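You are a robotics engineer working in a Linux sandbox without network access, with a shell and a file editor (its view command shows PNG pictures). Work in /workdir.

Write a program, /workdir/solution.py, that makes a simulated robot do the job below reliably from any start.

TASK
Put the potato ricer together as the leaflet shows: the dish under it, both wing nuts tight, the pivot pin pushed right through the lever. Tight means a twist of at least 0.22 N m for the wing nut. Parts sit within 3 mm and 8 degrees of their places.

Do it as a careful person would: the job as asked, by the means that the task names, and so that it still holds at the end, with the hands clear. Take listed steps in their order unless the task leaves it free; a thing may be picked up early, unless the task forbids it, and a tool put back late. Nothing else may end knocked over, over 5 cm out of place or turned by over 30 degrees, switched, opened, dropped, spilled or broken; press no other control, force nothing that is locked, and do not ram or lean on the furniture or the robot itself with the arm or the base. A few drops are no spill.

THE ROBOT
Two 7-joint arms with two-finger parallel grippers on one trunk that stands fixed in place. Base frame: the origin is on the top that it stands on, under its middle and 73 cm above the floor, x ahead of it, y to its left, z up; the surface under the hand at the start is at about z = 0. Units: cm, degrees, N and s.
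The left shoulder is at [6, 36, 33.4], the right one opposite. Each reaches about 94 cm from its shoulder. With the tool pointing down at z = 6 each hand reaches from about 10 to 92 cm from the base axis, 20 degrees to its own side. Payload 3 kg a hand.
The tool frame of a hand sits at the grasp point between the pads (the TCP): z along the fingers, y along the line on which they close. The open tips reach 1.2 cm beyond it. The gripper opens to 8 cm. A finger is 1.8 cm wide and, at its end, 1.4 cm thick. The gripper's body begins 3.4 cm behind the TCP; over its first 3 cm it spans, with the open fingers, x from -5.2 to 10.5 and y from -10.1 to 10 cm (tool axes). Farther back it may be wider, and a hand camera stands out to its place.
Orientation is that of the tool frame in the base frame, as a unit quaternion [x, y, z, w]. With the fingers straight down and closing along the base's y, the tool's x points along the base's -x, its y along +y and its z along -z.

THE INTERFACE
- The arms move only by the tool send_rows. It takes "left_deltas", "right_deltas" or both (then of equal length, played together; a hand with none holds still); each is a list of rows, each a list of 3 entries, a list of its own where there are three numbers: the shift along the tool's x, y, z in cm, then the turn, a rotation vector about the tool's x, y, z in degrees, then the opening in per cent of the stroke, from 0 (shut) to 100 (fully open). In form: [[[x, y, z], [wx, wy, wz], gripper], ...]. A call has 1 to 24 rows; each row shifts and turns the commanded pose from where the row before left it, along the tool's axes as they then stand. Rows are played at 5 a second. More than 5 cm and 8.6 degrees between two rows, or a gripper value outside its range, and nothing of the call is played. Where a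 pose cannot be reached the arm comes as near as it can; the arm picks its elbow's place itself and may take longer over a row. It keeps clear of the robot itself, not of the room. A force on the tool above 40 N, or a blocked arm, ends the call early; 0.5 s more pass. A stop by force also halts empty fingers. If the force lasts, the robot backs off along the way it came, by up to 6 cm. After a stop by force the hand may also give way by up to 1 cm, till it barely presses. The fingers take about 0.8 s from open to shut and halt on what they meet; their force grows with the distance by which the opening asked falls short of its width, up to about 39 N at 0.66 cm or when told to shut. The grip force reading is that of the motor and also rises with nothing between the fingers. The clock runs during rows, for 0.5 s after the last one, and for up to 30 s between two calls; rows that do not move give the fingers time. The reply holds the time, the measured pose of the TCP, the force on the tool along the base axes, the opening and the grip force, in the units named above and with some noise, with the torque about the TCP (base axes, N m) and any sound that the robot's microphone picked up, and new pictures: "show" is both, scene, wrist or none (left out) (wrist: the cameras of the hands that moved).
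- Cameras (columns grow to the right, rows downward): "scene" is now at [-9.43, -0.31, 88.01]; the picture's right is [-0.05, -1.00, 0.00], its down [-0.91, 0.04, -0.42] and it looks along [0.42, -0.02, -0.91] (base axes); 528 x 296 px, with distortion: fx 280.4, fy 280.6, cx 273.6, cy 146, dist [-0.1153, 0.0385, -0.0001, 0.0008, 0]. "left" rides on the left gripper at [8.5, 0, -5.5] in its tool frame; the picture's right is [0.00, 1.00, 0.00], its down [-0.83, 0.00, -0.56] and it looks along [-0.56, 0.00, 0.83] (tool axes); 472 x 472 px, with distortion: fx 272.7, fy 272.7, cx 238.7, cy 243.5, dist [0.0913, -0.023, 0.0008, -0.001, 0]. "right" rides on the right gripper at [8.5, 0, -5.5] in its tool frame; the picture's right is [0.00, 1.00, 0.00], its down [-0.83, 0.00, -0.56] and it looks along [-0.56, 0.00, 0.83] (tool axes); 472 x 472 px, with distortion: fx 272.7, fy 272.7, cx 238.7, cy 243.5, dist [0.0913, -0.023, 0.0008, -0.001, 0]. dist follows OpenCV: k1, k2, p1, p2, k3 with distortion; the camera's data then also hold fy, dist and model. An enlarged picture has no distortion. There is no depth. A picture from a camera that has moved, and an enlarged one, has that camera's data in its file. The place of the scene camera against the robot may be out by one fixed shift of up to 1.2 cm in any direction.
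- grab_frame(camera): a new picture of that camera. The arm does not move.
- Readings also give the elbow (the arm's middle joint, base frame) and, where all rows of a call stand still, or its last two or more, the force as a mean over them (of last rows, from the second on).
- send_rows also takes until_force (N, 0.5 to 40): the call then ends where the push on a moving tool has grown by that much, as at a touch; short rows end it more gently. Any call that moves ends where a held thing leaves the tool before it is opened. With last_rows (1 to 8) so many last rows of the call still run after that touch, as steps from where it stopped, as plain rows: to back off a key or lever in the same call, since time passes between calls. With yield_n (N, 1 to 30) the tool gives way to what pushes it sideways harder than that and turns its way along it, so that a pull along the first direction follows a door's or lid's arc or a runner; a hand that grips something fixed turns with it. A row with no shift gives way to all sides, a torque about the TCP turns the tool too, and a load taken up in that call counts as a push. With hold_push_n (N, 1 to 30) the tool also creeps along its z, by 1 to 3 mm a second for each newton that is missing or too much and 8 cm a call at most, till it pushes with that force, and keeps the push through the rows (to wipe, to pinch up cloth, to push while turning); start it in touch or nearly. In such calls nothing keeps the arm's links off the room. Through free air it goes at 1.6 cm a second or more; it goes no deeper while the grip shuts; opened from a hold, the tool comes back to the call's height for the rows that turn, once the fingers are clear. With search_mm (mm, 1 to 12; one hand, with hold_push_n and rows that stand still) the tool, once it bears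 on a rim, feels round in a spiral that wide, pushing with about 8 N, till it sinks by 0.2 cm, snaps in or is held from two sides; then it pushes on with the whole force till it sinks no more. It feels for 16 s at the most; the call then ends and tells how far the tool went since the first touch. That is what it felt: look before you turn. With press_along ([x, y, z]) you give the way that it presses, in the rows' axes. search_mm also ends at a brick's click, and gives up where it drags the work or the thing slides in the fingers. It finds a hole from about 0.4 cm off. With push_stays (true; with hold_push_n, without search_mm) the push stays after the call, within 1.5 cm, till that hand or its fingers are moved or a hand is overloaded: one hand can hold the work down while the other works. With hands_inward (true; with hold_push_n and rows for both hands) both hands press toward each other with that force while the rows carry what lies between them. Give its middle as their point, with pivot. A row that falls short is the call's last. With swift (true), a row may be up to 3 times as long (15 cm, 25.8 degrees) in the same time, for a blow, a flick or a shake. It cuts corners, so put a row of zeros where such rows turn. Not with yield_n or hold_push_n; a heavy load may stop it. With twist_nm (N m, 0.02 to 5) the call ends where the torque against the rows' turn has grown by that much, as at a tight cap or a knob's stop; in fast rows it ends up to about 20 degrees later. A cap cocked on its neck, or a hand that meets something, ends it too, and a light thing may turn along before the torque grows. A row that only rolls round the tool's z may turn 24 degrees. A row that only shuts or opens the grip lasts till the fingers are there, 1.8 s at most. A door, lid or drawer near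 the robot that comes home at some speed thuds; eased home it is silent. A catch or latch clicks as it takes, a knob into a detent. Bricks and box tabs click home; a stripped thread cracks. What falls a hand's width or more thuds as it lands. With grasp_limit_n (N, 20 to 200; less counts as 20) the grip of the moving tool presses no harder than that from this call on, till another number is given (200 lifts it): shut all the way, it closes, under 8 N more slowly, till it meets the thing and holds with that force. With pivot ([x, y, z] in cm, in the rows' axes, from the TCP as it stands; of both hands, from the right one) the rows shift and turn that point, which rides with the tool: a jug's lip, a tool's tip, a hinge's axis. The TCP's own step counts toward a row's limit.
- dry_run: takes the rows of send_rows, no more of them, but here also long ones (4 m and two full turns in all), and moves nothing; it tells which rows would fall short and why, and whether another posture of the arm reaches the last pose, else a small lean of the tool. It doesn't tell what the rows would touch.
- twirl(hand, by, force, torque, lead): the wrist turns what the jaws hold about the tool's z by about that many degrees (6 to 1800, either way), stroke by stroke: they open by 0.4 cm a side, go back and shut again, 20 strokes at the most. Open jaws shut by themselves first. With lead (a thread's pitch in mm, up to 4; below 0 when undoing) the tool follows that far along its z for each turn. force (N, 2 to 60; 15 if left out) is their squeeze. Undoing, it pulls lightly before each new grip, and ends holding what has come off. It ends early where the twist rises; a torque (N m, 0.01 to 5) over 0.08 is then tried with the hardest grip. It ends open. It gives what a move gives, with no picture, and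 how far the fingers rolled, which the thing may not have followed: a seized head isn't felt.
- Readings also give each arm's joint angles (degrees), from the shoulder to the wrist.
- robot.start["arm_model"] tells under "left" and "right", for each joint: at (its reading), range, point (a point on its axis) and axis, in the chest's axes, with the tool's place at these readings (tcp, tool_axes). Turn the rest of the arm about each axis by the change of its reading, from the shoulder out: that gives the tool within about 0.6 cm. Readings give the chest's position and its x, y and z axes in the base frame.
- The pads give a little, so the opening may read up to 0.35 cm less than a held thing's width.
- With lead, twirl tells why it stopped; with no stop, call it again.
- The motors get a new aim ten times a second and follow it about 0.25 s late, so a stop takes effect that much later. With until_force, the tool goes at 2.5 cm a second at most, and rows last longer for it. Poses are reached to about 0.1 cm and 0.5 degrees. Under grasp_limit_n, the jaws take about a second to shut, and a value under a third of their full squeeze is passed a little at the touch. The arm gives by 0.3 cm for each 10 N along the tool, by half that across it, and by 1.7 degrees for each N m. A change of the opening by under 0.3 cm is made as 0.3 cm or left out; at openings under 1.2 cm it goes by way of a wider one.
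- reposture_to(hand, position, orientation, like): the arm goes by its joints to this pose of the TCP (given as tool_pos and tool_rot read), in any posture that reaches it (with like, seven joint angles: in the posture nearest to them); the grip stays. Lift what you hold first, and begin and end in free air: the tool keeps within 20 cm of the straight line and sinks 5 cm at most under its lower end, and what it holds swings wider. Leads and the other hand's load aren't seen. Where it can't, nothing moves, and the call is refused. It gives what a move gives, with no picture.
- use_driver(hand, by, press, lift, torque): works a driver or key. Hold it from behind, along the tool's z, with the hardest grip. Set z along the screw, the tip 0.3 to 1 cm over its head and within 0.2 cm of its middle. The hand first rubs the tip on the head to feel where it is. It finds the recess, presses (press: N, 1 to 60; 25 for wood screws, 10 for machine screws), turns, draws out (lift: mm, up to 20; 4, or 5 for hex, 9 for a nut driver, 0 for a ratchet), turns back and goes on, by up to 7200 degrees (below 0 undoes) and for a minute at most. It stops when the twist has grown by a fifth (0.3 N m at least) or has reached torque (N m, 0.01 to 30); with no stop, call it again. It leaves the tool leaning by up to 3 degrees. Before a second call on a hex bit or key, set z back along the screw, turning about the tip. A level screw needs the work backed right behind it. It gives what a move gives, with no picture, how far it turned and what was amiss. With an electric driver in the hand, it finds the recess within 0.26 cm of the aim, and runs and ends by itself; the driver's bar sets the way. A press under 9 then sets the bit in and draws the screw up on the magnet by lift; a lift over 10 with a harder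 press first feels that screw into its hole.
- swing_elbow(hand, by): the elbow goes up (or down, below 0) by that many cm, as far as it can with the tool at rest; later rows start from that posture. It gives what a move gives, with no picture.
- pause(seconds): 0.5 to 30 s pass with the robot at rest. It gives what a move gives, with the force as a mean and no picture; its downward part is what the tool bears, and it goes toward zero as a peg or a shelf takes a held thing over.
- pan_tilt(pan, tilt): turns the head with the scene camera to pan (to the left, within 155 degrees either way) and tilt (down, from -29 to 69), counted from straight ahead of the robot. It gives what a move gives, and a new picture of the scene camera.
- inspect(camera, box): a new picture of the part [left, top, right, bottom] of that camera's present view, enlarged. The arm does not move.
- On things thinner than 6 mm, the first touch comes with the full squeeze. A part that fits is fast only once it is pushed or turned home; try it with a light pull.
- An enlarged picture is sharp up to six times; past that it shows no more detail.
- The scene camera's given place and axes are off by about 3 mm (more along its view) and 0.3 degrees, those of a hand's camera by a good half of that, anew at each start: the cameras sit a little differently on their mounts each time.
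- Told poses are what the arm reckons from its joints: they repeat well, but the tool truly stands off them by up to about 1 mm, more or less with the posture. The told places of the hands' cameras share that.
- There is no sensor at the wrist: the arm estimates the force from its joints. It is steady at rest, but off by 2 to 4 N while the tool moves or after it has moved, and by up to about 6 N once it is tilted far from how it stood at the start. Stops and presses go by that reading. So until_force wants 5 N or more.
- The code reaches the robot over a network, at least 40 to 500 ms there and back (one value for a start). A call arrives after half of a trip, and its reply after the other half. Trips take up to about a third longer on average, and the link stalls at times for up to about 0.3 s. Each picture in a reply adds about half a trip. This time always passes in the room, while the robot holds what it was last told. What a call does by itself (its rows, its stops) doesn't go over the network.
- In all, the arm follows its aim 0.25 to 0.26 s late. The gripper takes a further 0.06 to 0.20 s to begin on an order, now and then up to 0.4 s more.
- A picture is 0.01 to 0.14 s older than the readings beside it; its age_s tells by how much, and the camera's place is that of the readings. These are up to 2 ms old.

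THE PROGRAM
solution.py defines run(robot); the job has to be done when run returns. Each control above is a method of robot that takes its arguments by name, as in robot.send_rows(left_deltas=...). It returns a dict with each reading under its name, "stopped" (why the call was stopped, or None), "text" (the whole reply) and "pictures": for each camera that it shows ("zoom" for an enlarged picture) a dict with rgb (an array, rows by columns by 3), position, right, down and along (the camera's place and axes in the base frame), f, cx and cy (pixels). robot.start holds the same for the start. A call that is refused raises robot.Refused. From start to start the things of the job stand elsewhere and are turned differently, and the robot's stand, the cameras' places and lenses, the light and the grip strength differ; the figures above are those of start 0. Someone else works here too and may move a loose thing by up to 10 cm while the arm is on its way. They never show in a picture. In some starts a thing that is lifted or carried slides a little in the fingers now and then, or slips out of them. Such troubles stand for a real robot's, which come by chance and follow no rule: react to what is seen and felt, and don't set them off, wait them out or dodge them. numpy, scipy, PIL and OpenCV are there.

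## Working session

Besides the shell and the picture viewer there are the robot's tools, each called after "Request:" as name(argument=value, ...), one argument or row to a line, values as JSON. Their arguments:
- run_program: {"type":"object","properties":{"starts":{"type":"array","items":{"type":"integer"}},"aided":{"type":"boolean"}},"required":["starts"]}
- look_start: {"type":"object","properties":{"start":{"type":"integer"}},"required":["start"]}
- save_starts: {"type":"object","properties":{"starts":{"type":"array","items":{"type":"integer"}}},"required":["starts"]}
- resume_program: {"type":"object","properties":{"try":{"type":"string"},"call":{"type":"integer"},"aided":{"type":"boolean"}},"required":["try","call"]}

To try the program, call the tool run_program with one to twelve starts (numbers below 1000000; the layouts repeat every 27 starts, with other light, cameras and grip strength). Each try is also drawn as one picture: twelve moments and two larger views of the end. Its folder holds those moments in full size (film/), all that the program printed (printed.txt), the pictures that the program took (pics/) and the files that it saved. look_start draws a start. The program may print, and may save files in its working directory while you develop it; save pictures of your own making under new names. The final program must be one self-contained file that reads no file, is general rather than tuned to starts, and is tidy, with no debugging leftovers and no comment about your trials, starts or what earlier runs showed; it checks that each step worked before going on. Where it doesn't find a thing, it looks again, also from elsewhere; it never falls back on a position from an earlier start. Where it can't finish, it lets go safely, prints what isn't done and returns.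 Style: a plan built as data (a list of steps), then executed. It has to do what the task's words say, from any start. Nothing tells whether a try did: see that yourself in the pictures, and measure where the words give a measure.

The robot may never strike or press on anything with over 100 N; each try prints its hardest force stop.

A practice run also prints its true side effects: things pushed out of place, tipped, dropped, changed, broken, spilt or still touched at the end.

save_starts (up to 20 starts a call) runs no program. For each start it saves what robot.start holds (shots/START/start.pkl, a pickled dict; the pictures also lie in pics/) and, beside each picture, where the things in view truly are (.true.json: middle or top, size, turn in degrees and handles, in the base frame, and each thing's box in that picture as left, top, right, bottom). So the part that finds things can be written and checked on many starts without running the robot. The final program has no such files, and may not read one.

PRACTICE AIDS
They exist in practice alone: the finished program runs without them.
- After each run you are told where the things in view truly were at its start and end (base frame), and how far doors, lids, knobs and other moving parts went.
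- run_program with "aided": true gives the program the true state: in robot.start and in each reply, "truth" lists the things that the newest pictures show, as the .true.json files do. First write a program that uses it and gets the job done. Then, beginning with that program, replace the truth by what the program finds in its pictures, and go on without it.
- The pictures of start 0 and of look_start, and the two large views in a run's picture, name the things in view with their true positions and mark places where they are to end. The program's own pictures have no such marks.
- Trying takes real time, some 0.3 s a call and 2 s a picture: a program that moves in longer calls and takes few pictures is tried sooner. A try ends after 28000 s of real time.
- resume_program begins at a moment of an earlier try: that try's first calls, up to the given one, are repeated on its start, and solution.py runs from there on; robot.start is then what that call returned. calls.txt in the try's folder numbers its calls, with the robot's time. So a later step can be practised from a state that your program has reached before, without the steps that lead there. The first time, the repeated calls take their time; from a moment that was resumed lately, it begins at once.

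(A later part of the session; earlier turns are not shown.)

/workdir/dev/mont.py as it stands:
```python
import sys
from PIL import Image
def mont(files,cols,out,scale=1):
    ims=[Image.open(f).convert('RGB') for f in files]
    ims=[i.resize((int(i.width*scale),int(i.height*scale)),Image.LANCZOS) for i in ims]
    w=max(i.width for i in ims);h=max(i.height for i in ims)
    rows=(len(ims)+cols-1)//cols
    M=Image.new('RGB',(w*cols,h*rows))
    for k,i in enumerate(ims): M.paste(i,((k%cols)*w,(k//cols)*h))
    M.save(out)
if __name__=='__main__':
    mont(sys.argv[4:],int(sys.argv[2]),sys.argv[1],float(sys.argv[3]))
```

View /workdir/tmp/m1.png

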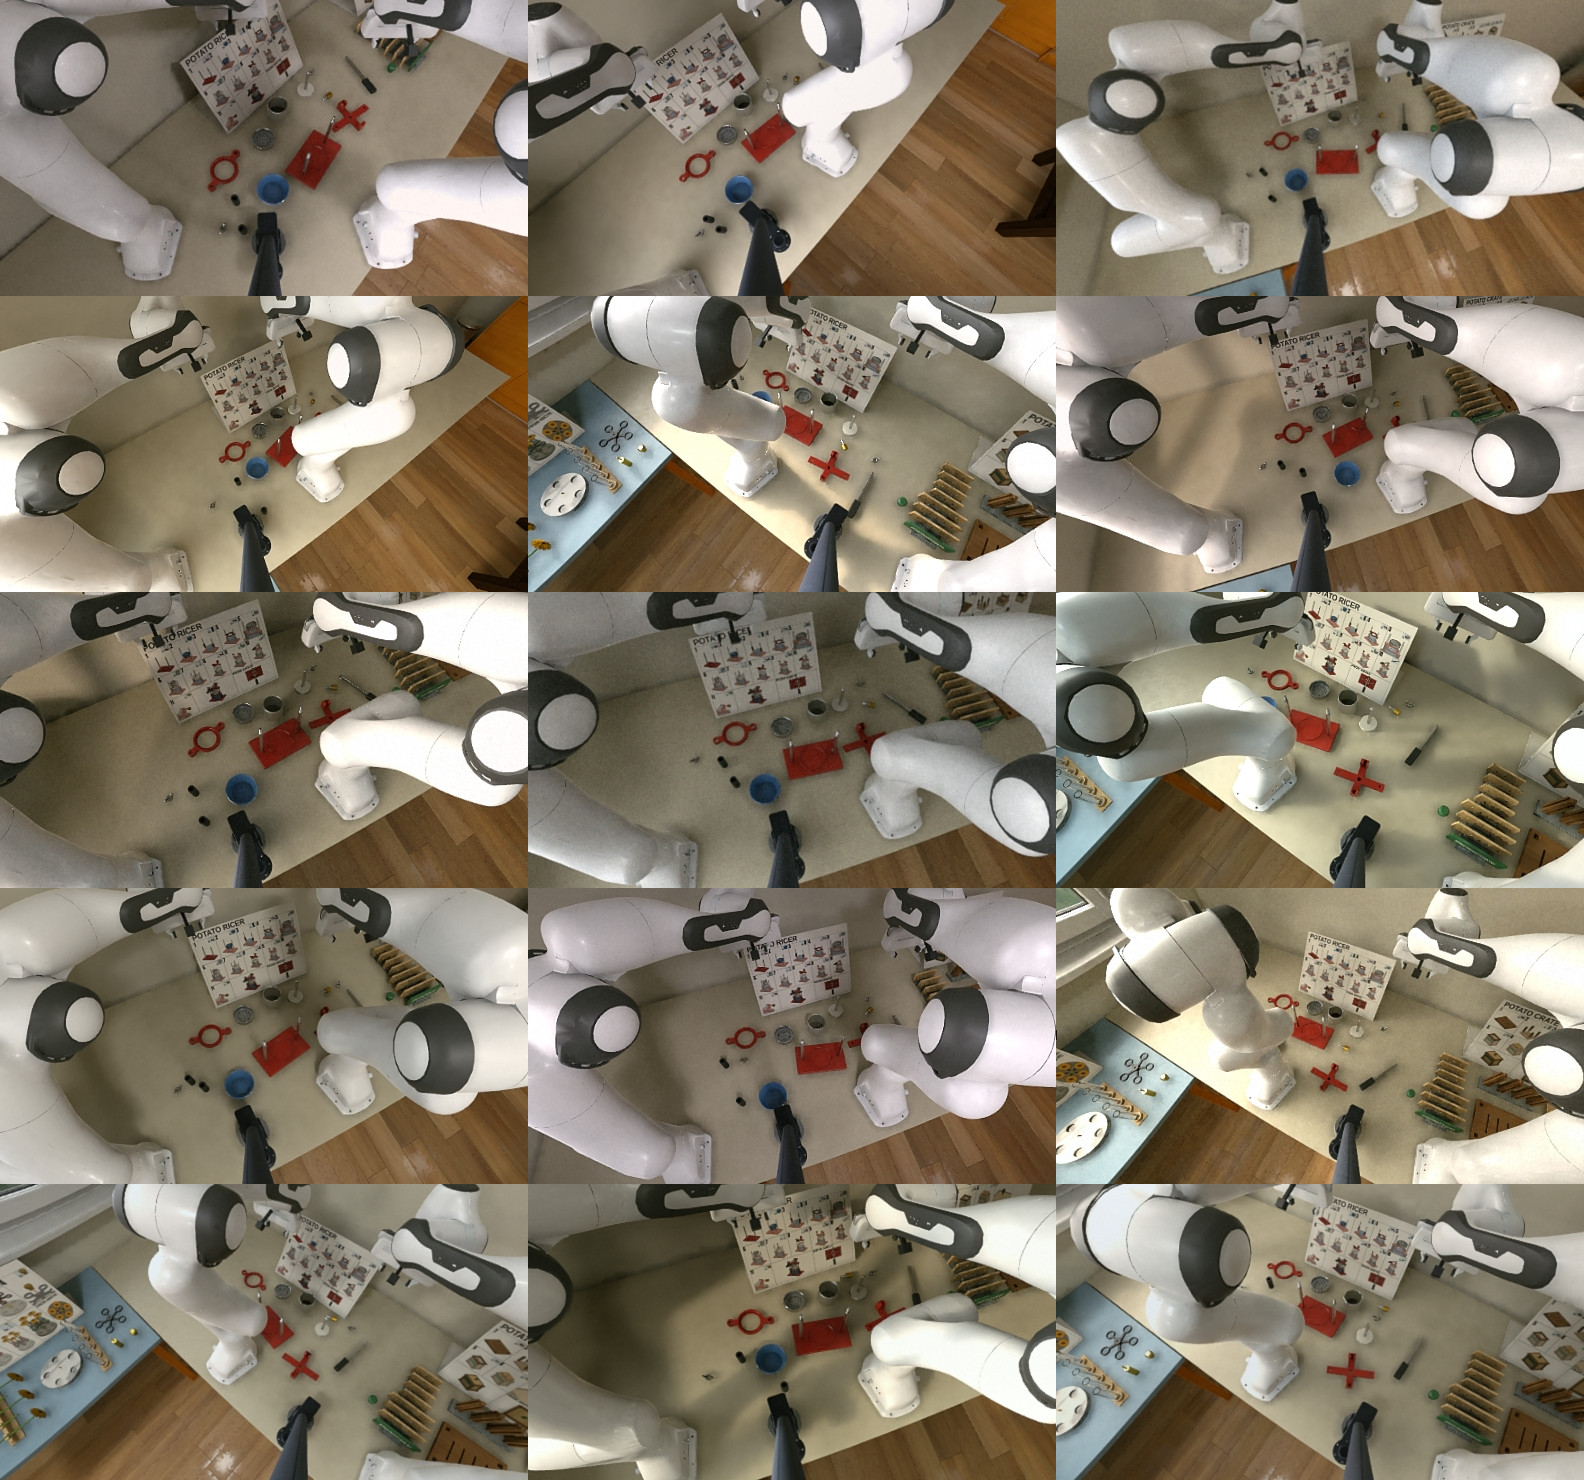

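View /workdir/tmp/m2.png

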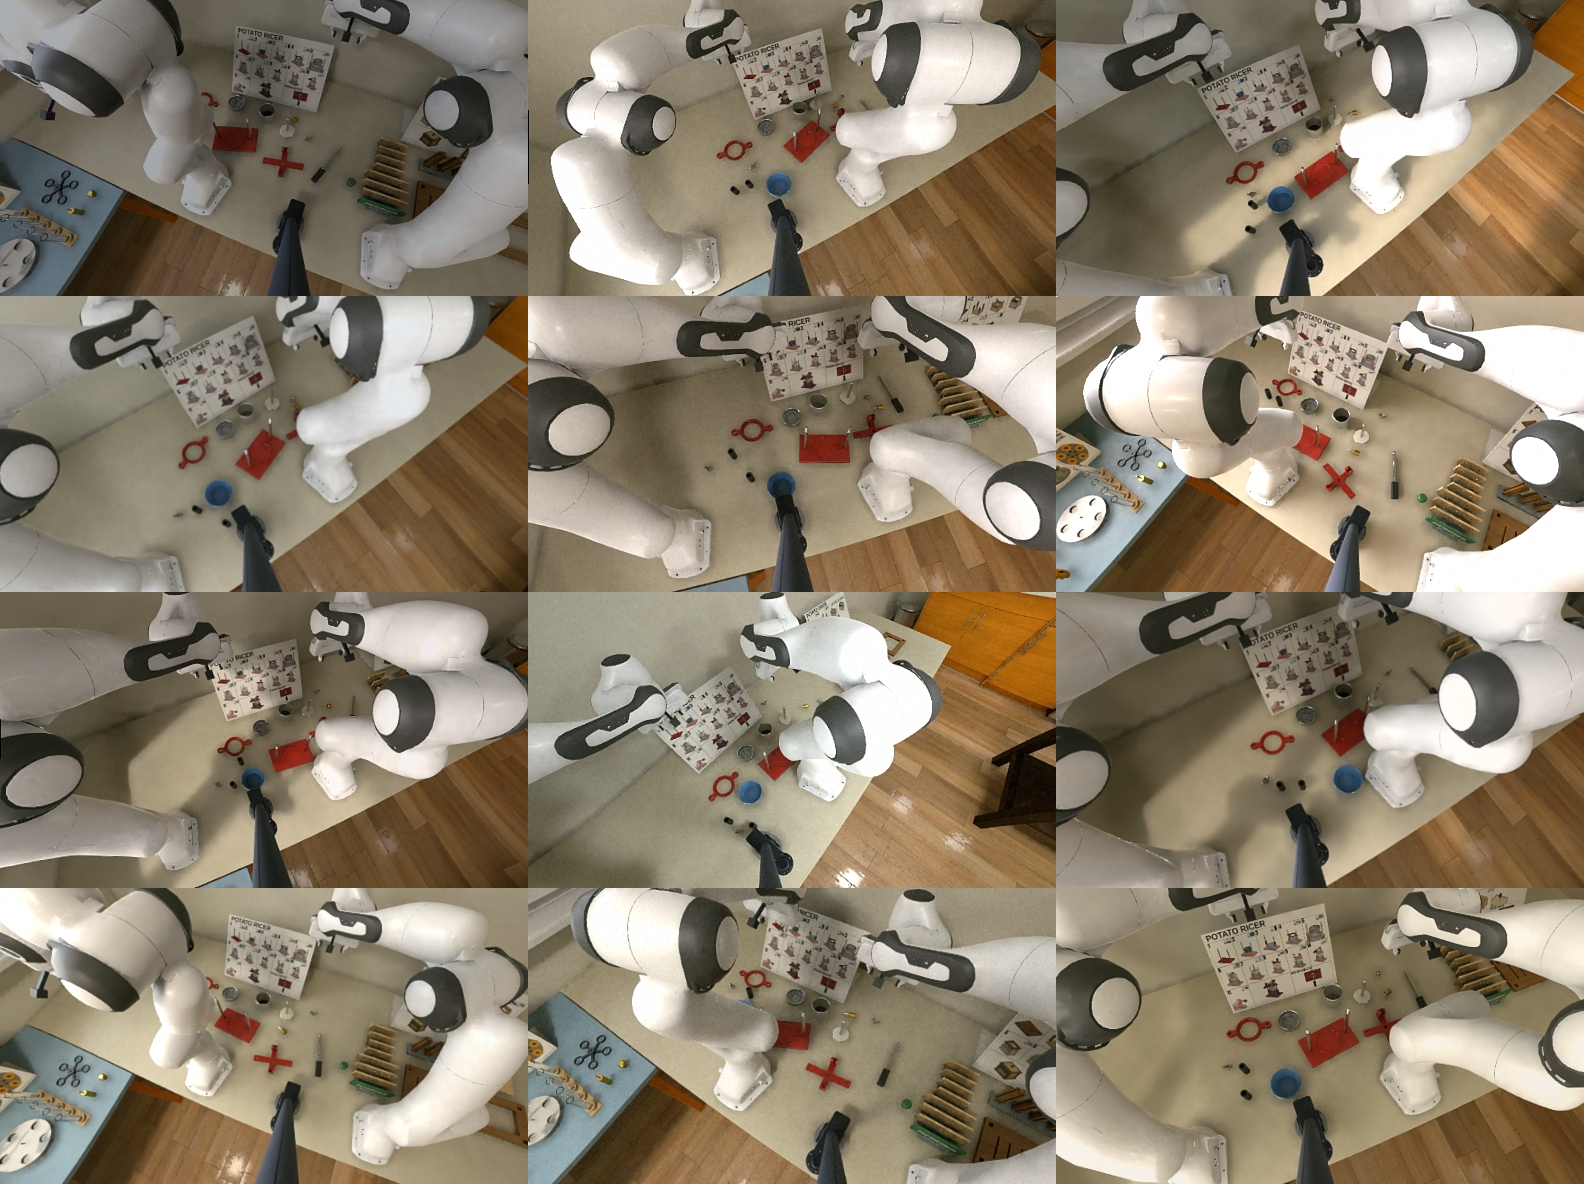

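```bash
cd /workdir; cat > solution.py <<'E'
import numpy as np
def run(robot):
    print(robot.start.keys())
    print(robot.start.get('truth'))
    r=robot.inspect(camera='scene',box=[225,20,345,120])
    print(r['text'])
    print({k:v for k,v in r['pictures']['zoom'].items() if k!='rgb'}, r['pictures']['zoom']['rgb'].shape)
    for b in ([230,30,285,75],[280,35,335,80],[230,65,285,110],[275,72,330,117]):
        r=robot.inspect(camera='scene',box=b)
        print(r['pictures']['zoom']['rgb'].shape,r['time'] if 'time' in r else None)
    print(dir(robot))
E
```

```text
(no output)
```

Request:
run_program(
  starts=[15],
  aided=true,
)

```text
start 15: the program ran to its end; ended at 1 s after 5 calls; force stops 0; side effects: none; picture: runs/004_start15/film.png
truly, at the start (base frame, cm): ricer stand middle [25.2, 33.7, 9.2], turned -73.0 degrees; mash dish middle [21.1, 52.3, 2.2], turned -96.0 degrees; spacer tube middle [19.6, 64.0, 2.8], turned -92.0 degrees; spacer tube middle [13.1, 63.0, 2.8], turned -51.0 degrees; ricer cradle middle [38.5, 57.7, 0.5], turned -88.0 degrees; ricing sieve middle [42.3, 41.3, 1.0], turned -94.0 degrees; ricer barrel middle [40.9, 25.1, 3.0], turned -84.0 degrees; ricer plunger middle [37.0, 14.1, 5.5], turned -82.0 degrees; ricer bridge middle [22.2, 10.7, 2.4], turned -80.0 degrees; ricer lever middle [28.3, -6.7, 0.9], turned -110.0 degrees; pivot pin middle [44.1, 13.7, 1.0], turned -111.0 degrees; wing nut middle [26.6, 74.0, 1.0], turned -112.0 degrees; wing nut middle [36.6, 4.4, 1.0], turned -54.0 degrees; ricer leaflet middle [59.3, 26.5, 13.3], turned -86.0 degrees
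truly, at the end (base frame, cm): ricer stand middle [25.2, 33.7, 9.2], turned -73.0 degrees; mash dish middle [21.1, 52.3, 2.2], turned -96.0 degrees; spacer tube middle [19.6, 64.0, 2.8], turned -92.0 degrees; spacer tube middle [13.1, 63.0, 2.8], turned -51.0 degrees; ricer cradle middle [38.5, 57.7, 0.5], turned -88.0 degrees; ricing sieve middle [42.3, 41.3, 1.0], turned -94.0 degrees; ricer barrel middle [40.9, 25.1, 3.0], turned -84.0 degrees; ricer plunger middle [37.0, 14.1, 5.5], turned -82.0 degrees; ricer bridge middle [22.2, 10.7, 2.4], turned -80.0 degrees; ricer lever middle [28.3, -6.7, 0.9], turned -110.0 degrees; pivot pin middle [44.1, 13.7, 1.0], turned -111.0 degrees; wing nut middle [26.6, 74.0, 1.0], turned -112.0 degrees; ricer leaflet middle [59.3, 26.5, 13.3], turned -86.0 degrees
re': [21.1, 52.3, 2.2], 'size': [10.0, 10.0, 4.3], 'yaw': -96.0, 'tilt': 0, 'foot_top_z': [0.0, 4.3]}, {'name': 'spacer tube', 'centre': [19.6, 64.0, 2.8], 'size': [2.4, 2.3, 5.5], 'yaw': -92.0, 'tilt': 0, 'foot_top_z': [0.0, 5.5]}, {'name': 'spacer tube', 'centre': [13.1, 63.0, 2.8], 'size': [2.4, 2.3, 5.5], 'yaw': -51.0, 'tilt': 0, 'foot_top_z': [0.0, 5.5]}, {'name': 'ricer cradle', 'centre': [38.5, 57.7, 0.5], 'size': [16.8, 9.6, 1.0], 'yaw': -88.0, 'tilt': 0, 'foot_top_z': [0.0, 1.0]}, {'name': 'ricing sieve', 'centre': [42.3, 41.3, 1.0], 'size': [8.0, 8.0, 2.0], 'yaw': -94.0, 'tilt': 0, 'foot_top_z': [0.0, 2.0]}, {'name': 'ricer barrel', 'centre': [40.9, 25.1, 3.0], 'size': [7.3, 7.3, 6.0], 'yaw': -84.0, 'tilt': 0, 'foot_top_z': [0.0, 6.0]}, {'name': 'ricer plunger', 'centre': [37.0, 14.1, 5.5], 'size': [6.5, 6.5, 10.9], 'yaw': -82.0, 'tilt': 0, 'foot_top_z': [0.0, 10.9]}, {'name': 'ricer bridge', 'centre': [22.2, 10.7, 2.4], 'size': [17.0, 12.1, 4.8], 'yaw': -80.0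, 'tilt': 0, 'foot_top_z': [0.0, 4.8]}, {'name': 'ricer lever', 'centre': [28.3, -6.7, 0.9], 'size': [2.6, 19.9, 1.8], 'yaw': -110.0, 'tilt': 0, 'foot_top_z': [0.0, 1.9]}, {'name': 'pivot pin', 'centre': [44.1, 13.7, 1.0], 'size': [4.6, 2.0, 2.0], 'yaw': -111.0, 'tilt': 0, 'foot_top_z': [0.0, 2.0]}, {'name': 'wing nut', 'centre': [26.6, 74.0, 1.0], 'size': [3.6, 1.9, 2.0], 'yaw': -112.0, 'tilt': 0, 'foot_top_z': [0.0, 2.0]}, {'name': 'wing nut', 'centre': [36.6, 4.4, 1.0], 'size': [3.6, 1.9, 2.0], 'yaw': -54.0, 'tilt': 0, 'foot_top_z': [0.0, 2.0]}, {'name': 'ricer leaflet', 'centre': [59.3, 26.5, 13.3], 'size': [42.0, 19.3, 26.5], 'yaw': -86.0, 'tilt': 0, 'foot_top_z': [0.0, 26.5]}]
2.81 times; it has an f, cx and cy of its own
{'position': array([-9.77,  2.4 , 88.09]), 'right': array([ 0.3603, -0.9328,  0.    ]), 'down': array([-0.8408, -0.3247, -0.4332]), 'along': array([ 0.4041,  0.1561, -0.9013]), 'f': 634.2, 'cx': 230.4, 'cy': 369.3, 'age_s': 0.123} (296, 528, 3)
(296, 528, 3) None
(296, 528, 3) None
(296, 528, 3) None
(296, 528, 3) None
['Refused', '__class__', '__delattr__', '__dict__', '__dir__', '__doc__', '__eq__', '__firstlineno__', '__format__', '__ge__', '__getattr__', '__getattribute__', '__getstate__', '__gt__', '__hash__', '__init__', '__init_subclass__', '__le__', '__lt__', '__module__', '__ne__', '__new__', '__reduce__', '__reduce_ex__', '__repr__', '__setattr__', '__sizeof__', '__static_attributes__', '__str__', '__subclasshook__', '__weakref__', '_answer', '_n', 'start']
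```

```bash
cd /workdir; ls -R runs/004_start15; head -c 1500 runs/004_start15/printed.txt; cat runs/004_start15/calls.txt; python3 dev/mont.py tmp/m1.png 2 1.5 runs/004_start15/pics/00[2-5]*.png
```

```text
runs/004_start15:
calls.txt
film
film.png
pics
printed.txt
solution.py

runs/004_start15/film:
00_0s.png
01_0s.png
02_0s.png
03_0s.png
04_0s.png
05_0s.png
06_1s.png
07_1s.png
08_1s.png
09_1s.png
10_1s.png
11_1s.png

runs/004_start15/pics:
000_left.json
000_left.png
000_right.json
000_right.png
000_scene.json
000_scene.png
001_zoom.json
001_zoom.png
002_zoom.json
002_zoom.png
003_zoom.json
003_zoom.png
004_zoom.json
004_zoom.png
005_zoom.json
005_zoom.png
dict_keys(['stopped', 'text', 'time', 'left_tool_pos', 'left_tool_rot', 'left_wrist_force', 'left_moment', 'left_gripper_width', 'left_finger_force', 'left_joint angles', 'left_elbow', 'right_tool_pos', 'right_tool_rot', 'right_wrist_force', 'right_moment', 'right_gripper_width', 'right_finger_force', 'right_joint angles', 'right_elbow', 'chest position', 'chest axes', 'head pan, tilt', 'truth', 'pictures', 'arm_model'])
[{'name': 'ricer stand', 'centre': [25.2, 33.7, 9.2], 'size': [19.0, 11.5, 18.4], 'yaw': -73.0, 'tilt': 0, 'foot_top_z': [0.0, 18.4]}, {'name': 'mash dish', 'centre': [21.1, 52.3, 2.2], 'size': [10.0, 10.0, 4.3], 'yaw': -96.0, 'tilt': 0, 'foot_top_z': [0.0, 4.3]}, {'name': 'spacer tube', 'centre': [19.6, 64.0, 2.8], 'size': [2.4, 2.3, 5.5], 'yaw': -92.0, 'tilt': 0, 'foot_top_z': [0.0, 5.5]}, {'name': 'spacer tube', 'centre': [13.1, 63.0, 2.8], 'size': [2.4, 2.3, 5.5], 'yaw': -51.0, 'tilt': 0, 'foot_top_z': [0.0, 5.5]}, {'name': 'ricer cradle', 'centre': [38.5, 57.7, 0.5], 'size': [16.8, 9.6, 1.0], 'yaw': -88.0, 'tilt': 0, 'foot_top_z': [0.0, 1.0]}, {'name': 'ricing sieve', 'centre': [42.3, 41.3, 1.0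], 'size': [8.0, 8.0, 2.0], 'yaw': -94.0, 'tilt': 0, 'foot_top_z': [0.0, 2.0]}, {'name': 'ricer barrel', 'centre': [40.9, 25.1, 3.0], 'size': [7.3, 7.3, 6.0], 'yaw': -84.0, 'tilt': 0, 'foot_top_z': [0.0, 6.0]}, {'name': 'ricer plunger', 'centre': [37.0, 14.1, 5.5], 'size': [6.5, 6.5, 10.9], 'yaw': -82.0, 'tilt': 0, 'foot_top_z': [0.0, 10.9]}, {'name': 'ricer bridge1 0.1 s inspect
2 0.4 s inspect
3 0.7 s inspect
4 1.0 s inspect
5 1.3 s inspect
```

View /workdir/tmp/m1.png

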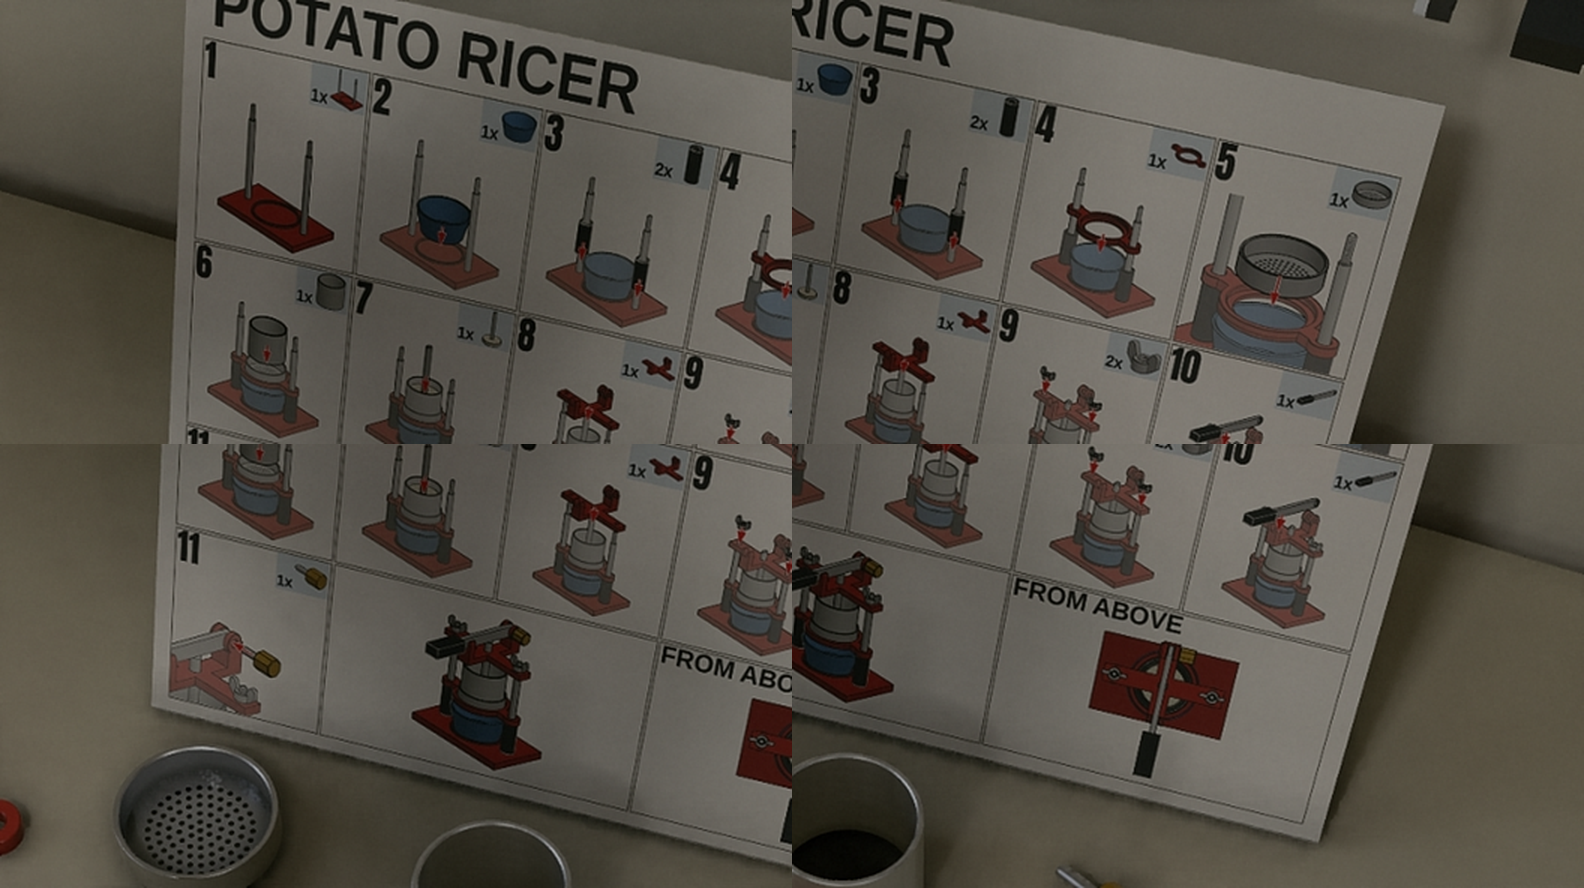

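View /workdir/runs/004_start15/film.png

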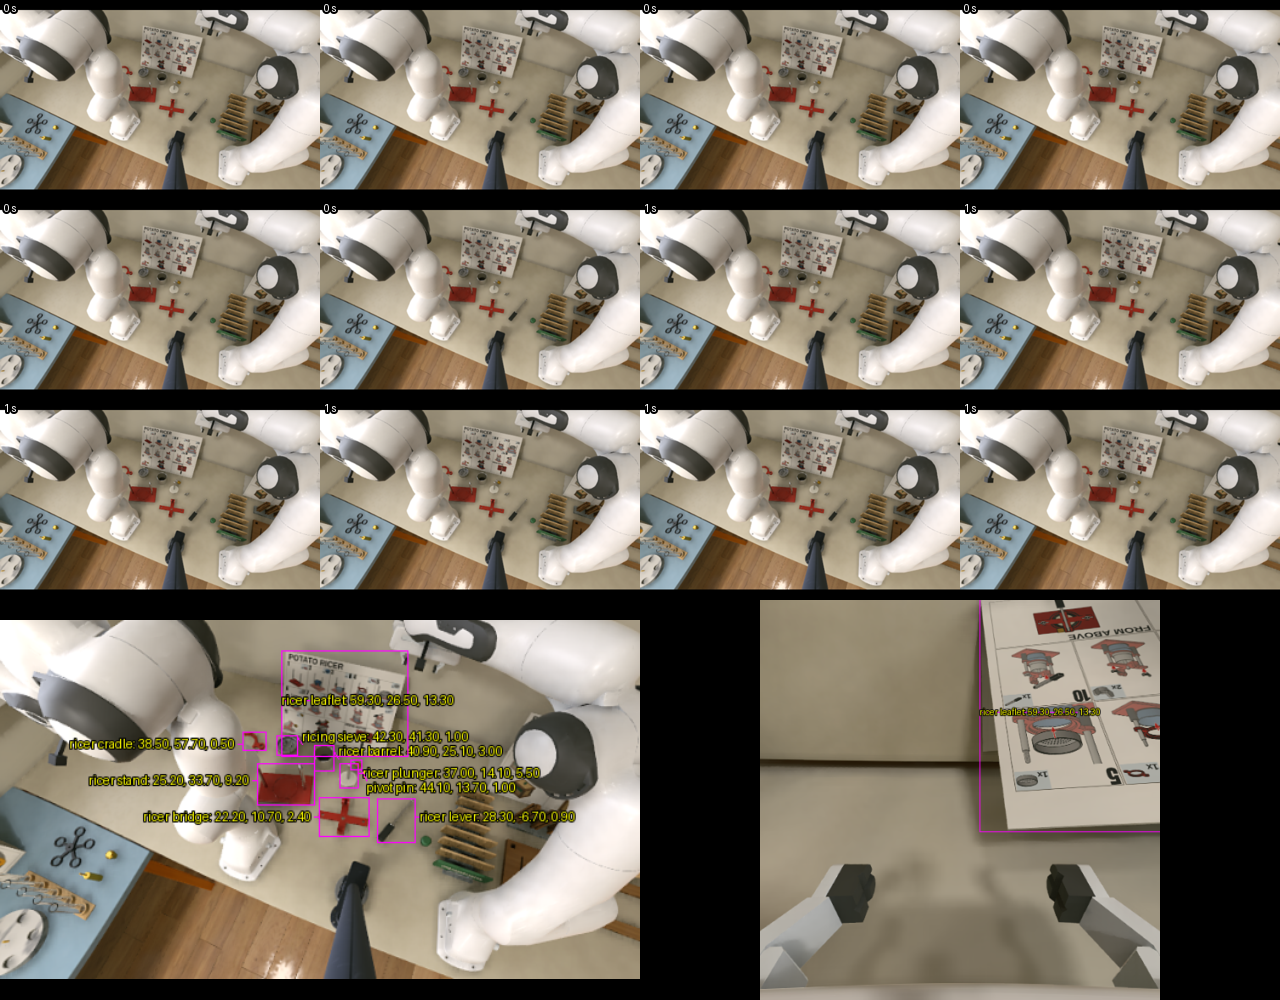

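```bash
cd /workdir; cat > dev/x_lib.py <<'E'
import numpy as np, pickle, time
from scipy.spatial.transform import Rotation as Rot
def Rz(a): return Rot.from_euler('z',a,degrees=True).as_matrix()
def Ry(a): return Rot.from_euler('y',a,degrees=True).as_matrix()
def Rx(a): return Rot.from_euler('x',a,degrees=True).as_matrix()
DOWN=np.diag([-1.,1,-1])
def down(yaw=0,pitch=0,roll=0): return Rz(yaw)@DOWN@Ry(pitch)@Rx(roll)
CAMP=np.array([8.5,0,-5.5]); CAMA=np.array([-0.5615,0,0.8275])
class X:
    def __init__(s,robot):
        s.r=robot; s.last=dict(robot.start); s.g={h:min(100,robot.start[h+'_gripper_width']/8*100) for h in('left','right')}
        s.log=[]
    def upd(s,r):
        s.last.update({k:v for k,v in r.items() if k!='pictures'})
        if r.get('stopped'): print('STOP',r['stopped'])
        return r
    def pose(s,h):
        return np.array(s.last[h+'_tool_pos']),Rot.from_quat(s.last[h+'_tool_rot']).as_matrix()
    def rows(s,p0,R0,p,R,g,step=4.5,turn=8):
        rv=Rot.from_matrix(R0.T@R).as_rotvec(degrees=True)
        n=max(1,int(np.ceil(max(np.linalg.norm(p-p0)/step,np.linalg.norm(rv)/turn))))
        out=[];Rc=R0
        for i in range(n):
            out.append([list(map(float,Rc.T@(p-p0)/n)),list(map(float,rv/n)),float(g)])
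            Rc=Rc@Rot.from_rotvec(rv/n,degrees=True).as_matrix()
        return out
    def go(s,h,p,R=None,g=None,step=4.5,turn=8,**kw):
        p0,R0=s.pose(h); p=np.array(p,float)
        if R is None: R=R0
        if g is not None: s.g[h]=g
        rows=s.rows(p0,R0,p,R,s.g[h],step,turn)
        for i in range(0,len(rows),24):
            r=s.upd(s.r.send_rows(**{h+'_deltas':rows[i:i+24]},**kw))
            if r['stopped']: break
        p1,R1=s.pose(h)
        print('go',h,p.round(2),'err',(p1-p).round(2),round(np.degrees(Rot.from_matrix(R.T@R1).magnitude()),2),s.last[h+'_joint angles'],'F',s.last[h+'_wrist_force'],'t',s.last['time'])
        return r
    def grip(s,h,g,**kw):
        s.g[h]=g
        r=s.upd(s.r.send_rows(**{h+'_deltas':[[[0,0,0],[0,0,0],g]]},**kw))
        print('grip',h,g,r[h+'_gripper_width'],r[h+'_finger_force'])
        return r
    def view(s,h,target,dist,R):
        cam=np.array(target)-R@CAMA*dist
        return s.go(h,cam-R@CAMP,R)
    def shot(s,cam,box=None,tag=''):
        r=s.r.grab_frame(camera=cam) if box is None else s.r.inspect(camera=cam,box=box)
        pic=list(r['pictures'].values())[0]
        s.log.append(dict(tag=tag,cam=cam,box=box,pic=pic,state={k:v for k,v in s.last.items() if k not in('pictures',)},truth=r.get('truth')))
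        return pic
    def save(s): pickle.dump(s.log,open('log.pkl','wb'))
def thing(robot,name):
    return [t for t in robot.start['truth'] if name in t['name']]
E
cat > dev/e1.py <<'E'
def run(robot):
    x=X(robot)
    h='right'
    x.go('left',[35,45,40])
    st=np.array(thing(robot,'stand')[0]['centre'])
    # views of the parts
    for name,dist,zb in(('bridge',24,130),('lever',24,140),('pin',22,45),('plunger',26,90),('barrel',24,80),('sieve',22,80)):
        t=thing(robot,name)[0]; c=np.array(t['centre'])
        for yaw,pitch in((0,30),(0,-10),(70,-10)):
            if name in('barrel','sieve','plunger') and yaw: continue
            R=down(yaw,pitch)
            p,_=x.pose(h)
            tp=c-R@CAMA*dist-R@CAMP
            if tp[2]<16: tp=tp-R@CAMA*(16-tp[2])/-(R@CAMA)[2]
            if name!='lever' and name!='sieve' and name!='barrel' and tp[0]<40 and tp[2]<23: tp=tp-R@CAMA*(23-tp[2])/-(R@CAMA)[2]
            x.go(h,[p[0],p[1],max(p[2],27)]); x.go(h,[tp[0],tp[1],max(tp[2],27)],R); x.go(h,tp,R)
            x.shot(h,[238-zb,243-zb,238+zb,243+zb],name)
    x.save()
E
cat dev/x_lib.py dev/e1.py > solution.py
```

```text
(no output)
```

Request:
run_program(
  starts=[0],
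  aided=true,
)

```text
start 0: the program ran to its end; ended at 84 s after 61 calls; force stops 1, the hardest at 40 N; side effects: none; picture: runs/005_start0/film.png
truly, at the start (base frame, cm): ricer stand middle [26.8, -16.4, 9.2], turned -37.0 degrees; mash dish middle [15.9, -2.1, 2.2], turned -45.0 degrees; spacer tube middle [4.1, 7.5, 2.8], turned -63.0 degrees; spacer tube middle [13.2, 9.7, 2.8], turned -33.0 degrees; ricer cradle middle [24.3, 13.8, 0.5], turned -34.0 degrees; ricing sieve middle [34.8, 0.4, 1.0], turned -61.0 degrees; ricer barrel middle [45.5, -5.1, 3.0], turned -43.0 degrees; ricer plunger middle [55.5, -16.3, 5.5], turned -49.0 degrees; ricer bridge middle [42.5, -31.4, 2.4], turned -57.0 degrees; ricer lever middle [62.2, -38.8, 0.9], turned -66.0 degrees; pivot pin middle [51.5, -24.0, 1.0], turned -54.0 degrees; wing nut middle [5.0, 13.8, 1.0], turned -20.0 degrees; wing nut middle [63.8, -19.3, 1.0], turned -51.0 degrees; ricer leaflet middle [59.2, 4.9, 13.3], turned -44.0 degrees; green lid knob middle [64.4, -52.3, 1.7], turned -135.0 degrees
truly, at the end (base frame, cm): ricer stand middle [26.8, -16.4, 9.2], turned -37.0 degrees; mash dish middle [15.9, -2.1, 2.2], turned -45.0 degrees; spacer tube middle [4.1, 7.5, 2.8], turned -63.0 degrees; spacer tube middle [13.2, 9.7, 2.8], turned -33.0 degrees; ricer cradle middle [24.3, 13.8, 0.5], turned -34.0 degrees; ricing sieve middle [34.8, 0.4, 1.0], turned -61.0 degrees; ricer barrel middle [45.5, -5.1, 3.0], turned -43.0 degrees; ricer plunger middle [55.5, -16.3, 5.5], turned -49.0 degrees; ricer bridge middle [42.5, -31.4, 2.4], turned -57.0 degrees; ricer lever middle [62.2, -38.8, 0.9], turned -66.0 degrees; pivot pin middle [51.5, -24.0, 1.0], turned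 -54.0 degrees; wing nut middle [5.0, 13.8, 1.0], turned -20.0 degrees; wing nut middle [63.8, -19.3, 1.0], turned -51.0 degrees; ricer leaflet middle [59.2, 4.9, 13.3], turned -44.0 degrees
F [2.5, -0.2, 0.6] t 50.1
go right [ 48.4  -32.52  16.  ] err [ 0.06 -0.02 -0.01] 0.37 [-26.4, -3.7, 30.8, 153.2, 24.7, 27.7, -87.1] F [2.2, -1.1, 0.8] t 51.6
go right [ 48.46 -32.54  27.  ] err [-0.08  0.03  0.1 ] 0.19 [-27.5, -20.8, 29.4, 148.4, 26.4, 48.9, -86.4] F [2.7, -0.5, -0.7] t 53.5
go right [ 58.23 -16.3   27.  ] err [ 0.03  0.07 -0.17] 0.32 [-18.1, 29.7, 43.3, 94.1, -7.3, 91.5, 28.0] F [-0.1, -0.9, 0.3] t 56.3
go right [ 58.23 -16.3   22.42] err [-0.03  0.    0.06] 0.12 [-17.3, 32.2, 41.8, 97.0, -8.7, 86.4, 27.7] F [0.8, -0.6, -0.6] t 57.3
go right [ 58.2 -16.3  27. ] err [ 0.   -0.01  0.  ] 0.58 [-17.5, 29.2, 42.5, 94.0, -6.9, 91.8, 26.9] F [0.8, -0.3, -0.1] t 59.0
go right [ 46.71 -16.3   27.  ] err [-0.01  0.03  0.01] 0.42 [-20.5, -22.8, 48.3, 147.7, 19.2, 40.1, 13.2] F [1.0, 1.6, -0.7] t 61.0
go right [ 46.71 -16.3   20.21] err [-0.02 -0.03 -0.03] 0.41 [-27.1, -11.9, 56.0, 151.2, 10.8, 27.5, 19.4] F [1.3, 0.8, 0.7] t 62.2
go right [ 46.69 -16.33  27.  ] err [-0.02  0.02  0.03] 0.2 [-19.7, -22.4, 47.3, 147.5, 18.4, 40.6, 13.1] F [1.4, 0.4, -0.4] t 63.9
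go right [48.37 -5.1  27.  ] err [ 0.1  -0.04  0.01] 0.33 [-18.4, 24.1, 55.1, 106.6, -1.7, 83.5, 39.2] F [0.6, -0.6, 0.3] t 65.7
go right [48.37 -5.1  17.92] err [-0.04  0.02 -0.11] 0.54 [-14.0, 31.9, 49.6, 110.8, -6.2, 73.1, 39.6] F [0.6, -0.5, 0.5] t 67.1
go right [48.33 -5.08 27.  ] err [-0.04  0.03  0.11] 0.27 [-18.6, 23.8, 55.1, 106.8, -0.9, 83.4, 38.7] F [1.5, -0.6, -1.3] t 69.0
go right [38.11 -5.1  27.  ] err [ 0.01 -0.01 -0.06] 0.24 [-13.2, -30.0, 59.5, 147.0, 26.6, 44.6, 26.0] F [0.5, 0.7, 1.2] t 71.0
go right [38.11 -5.1  16.28] err [-0.08  0.02  0.  ] 0.34 [-36.9, -14.1, 86.5, 152.0, 15.8, 23.4, 36.0] F [1.9, 0.0, 1.0] t 72.5
go right [38.03 -5.08 27.  ] err [ 0.03 -0.09 -0.01] 0.62 [-11.9, -29.2, 58.1, 147.1, 25.8, 44.6, 26.3] F [2.0, -0.1, 0.6] t 74.5
go right [37.67  0.4  27.  ] err [0.   0.01 0.01] 0.59 [-18.8, 12.6, 63.2, 119.5, 9.5, 76.7, 41.8] F [1.0, -0.6, 0.3] t 76.3
go right [37.67  0.4  16.  ] err [-0.02  0.05 -0.01] 0.41 [-11.1, 26.7, 55.2, 124.3, -0.5, 62.0, 45.8] F [0.7, -0.8, 1.5] t 77.7
go right [37.65  0.45 27.  ] err [-0.12  0.01 -0.04] 0.25 [-20.6, 12.7, 64.8, 120.1, 10.2, 76.1, 41.8] F [1.0, -0.3, -0.5] t 79.7
go right [25.73  0.4  27.  ] err [ 0.05 -0.06  0.01] 0.46 [0.4, -44.3, 63.8, 149.6, 38.7, 53.8, 34.2] F [1.0, 0.9, 1.8] t 81.7
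go right [25.73  0.4  16.  ] err [-0.   -0.02  0.04] 0.29 [-14.2, -32.7, 86.8, 153.4, 45.0, 34.0, 34.0] F [0.2, 1.3, 1.9] t 83.2
```

```bash
cd /workdir; ls runs/005_start0 runs/005_start0/pics; head -14 runs/005_start0/printed.txt;  python3 dev/mont.py tmp/m1.png 3 1.1 $(ls runs/005_start0/pics/*zoom.png | head -9); python3 dev/mont.py tmp/m2.png 3 1.1 $(ls runs/005_start0/pics/*zoom.png | tail -6)
```

```text
runs/005_start0:
calls.txt
film
film.png
log.pkl
pics
printed.txt
solution.py

runs/005_start0/pics:
000_left.json
000_left.png
000_right.json
000_right.png
000_scene.json
000_scene.png
006_zoom.json
006_zoom.png
011_zoom.json
011_zoom.png
016_zoom.json
016_zoom.png
021_zoom.json
021_zoom.png
026_zoom.json
026_zoom.png
031_zoom.json
031_zoom.png
036_zoom.json
036_zoom.png
041_zoom.json
041_zoom.png
046_zoom.json
046_zoom.png
051_zoom.json
051_zoom.png
055_zoom.json
055_zoom.png
060_zoom.json
060_zoom.png
065_zoom.json
065_zoom.png
070_zoom.json
070_zoom.png
075_zoom.json
075_zoom.png
STOP stopped in row 8 (left hand): the force on the tool passed its limit at 40 N (the readings are from after the stop); the commanded pose is now the measured one
go left [35. 45. 40.] err [ 11.23 -18.25  -5.27] 0.47 [14.5, -24.4, -1.3, 141.6, -0.9, 62.5, 13.9] F [-2.3, -2.6, -1.5] t 2.1
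go right [ 47.84 -37.04  31.47] err [-0.01 -0.02  0.04] 0.11 [-1.9, -21.3, 0.4, 143.7, 0.2, 57.7, -1.5] F [1.4, 0.4, 0.8] t 3.1
go right [ 45.37 -31.4   27.  ] err [-0.   -0.02 -0.02] 0.36 [1.1, -3.4, 4.1, 129.7, 2.9, 83.3, 4.2] F [0.4, -1.0, 1.3] t 4.7
go right [ 45.37 -31.4   17.32] err [-0.12  0.03  0.01] 0.41 [1.3, 6.0, 4.2, 134.4, 2.7, 69.8, 4.1] F [-0.6, 0.5, 0.9] t 6.2
go right [ 45.25 -31.37  27.  ] err [ 0.02 -0.01  0.06] 0.25 [1.2, -3.3, 4.1, 129.6, 3.0, 83.7, 4.2] F [-0.5, -0.3, -0.6] t 8.0
go right [ 28.  -31.4  27. ] err [ 1.3  -0.09  0.09] 2.9 [-41.8, -98.7, 52.4, 173.7, 57.4, 96.7, -36.1] F [2.1, 0.7, 0.5] t 10.9
go right [ 28.  -31.4  23. ] err [ 1.29 -0.07  4.09] 3.01 [-41.8, -98.6, 52.3, 173.7, 57.4, 96.7, -36.1] F [2.1, 0.7, 0.5] t 11.9
go right [ 29.29 -31.47  27.09] err [0. 0. 0.] 0.0 [-41.8, -98.6, 52.3, 173.7, 57.4, 96.7, -36.1] F [2.1, 0.7, 0.5] t 13.4
go right [ 37.54 -45.03  27.  ] err [-0.03 -0.   -0.07] 0.54 [-57.4, -42.9, 36.6, 160.0, 38.4, 64.6, -119.0] F [1.9, 2.0, 0.1] t 16.2
go right [ 37.54 -45.03  23.  ] err [ 0.01 -0.   -0.06] 0.25 [-56.8, -37.8, 39.7, 163.1, 40.8, 56.1, -119.3] F [2.8, 0.3, -0.1] t 17.2
go right [ 37.55 -45.03  27.  ] err [0.05 0.03 0.07] 0.26 [-57.1, -43.3, 36.7, 160.1, 38.2, 64.3, -118.0] F [1.7, 1.0, -1.6] t 18.7
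go right [ 65.06 -38.8   27.  ] err [ 0.    0.   -0.14] 0.26 [-139.3, -49.4, 115.9, 79.9, 32.0, 105.3, -24.4] F [1.5, 0.7, -0.2] t 21.5
go right [ 65.06 -38.8   16.  ] err [ 0.   -0.08  0.13] 0.17 [-139.6, -56.7, 119.7, 85.5, 37.7, 95.3, -26.2] F [2.0, -2.1, 1.0] t 22.9
```

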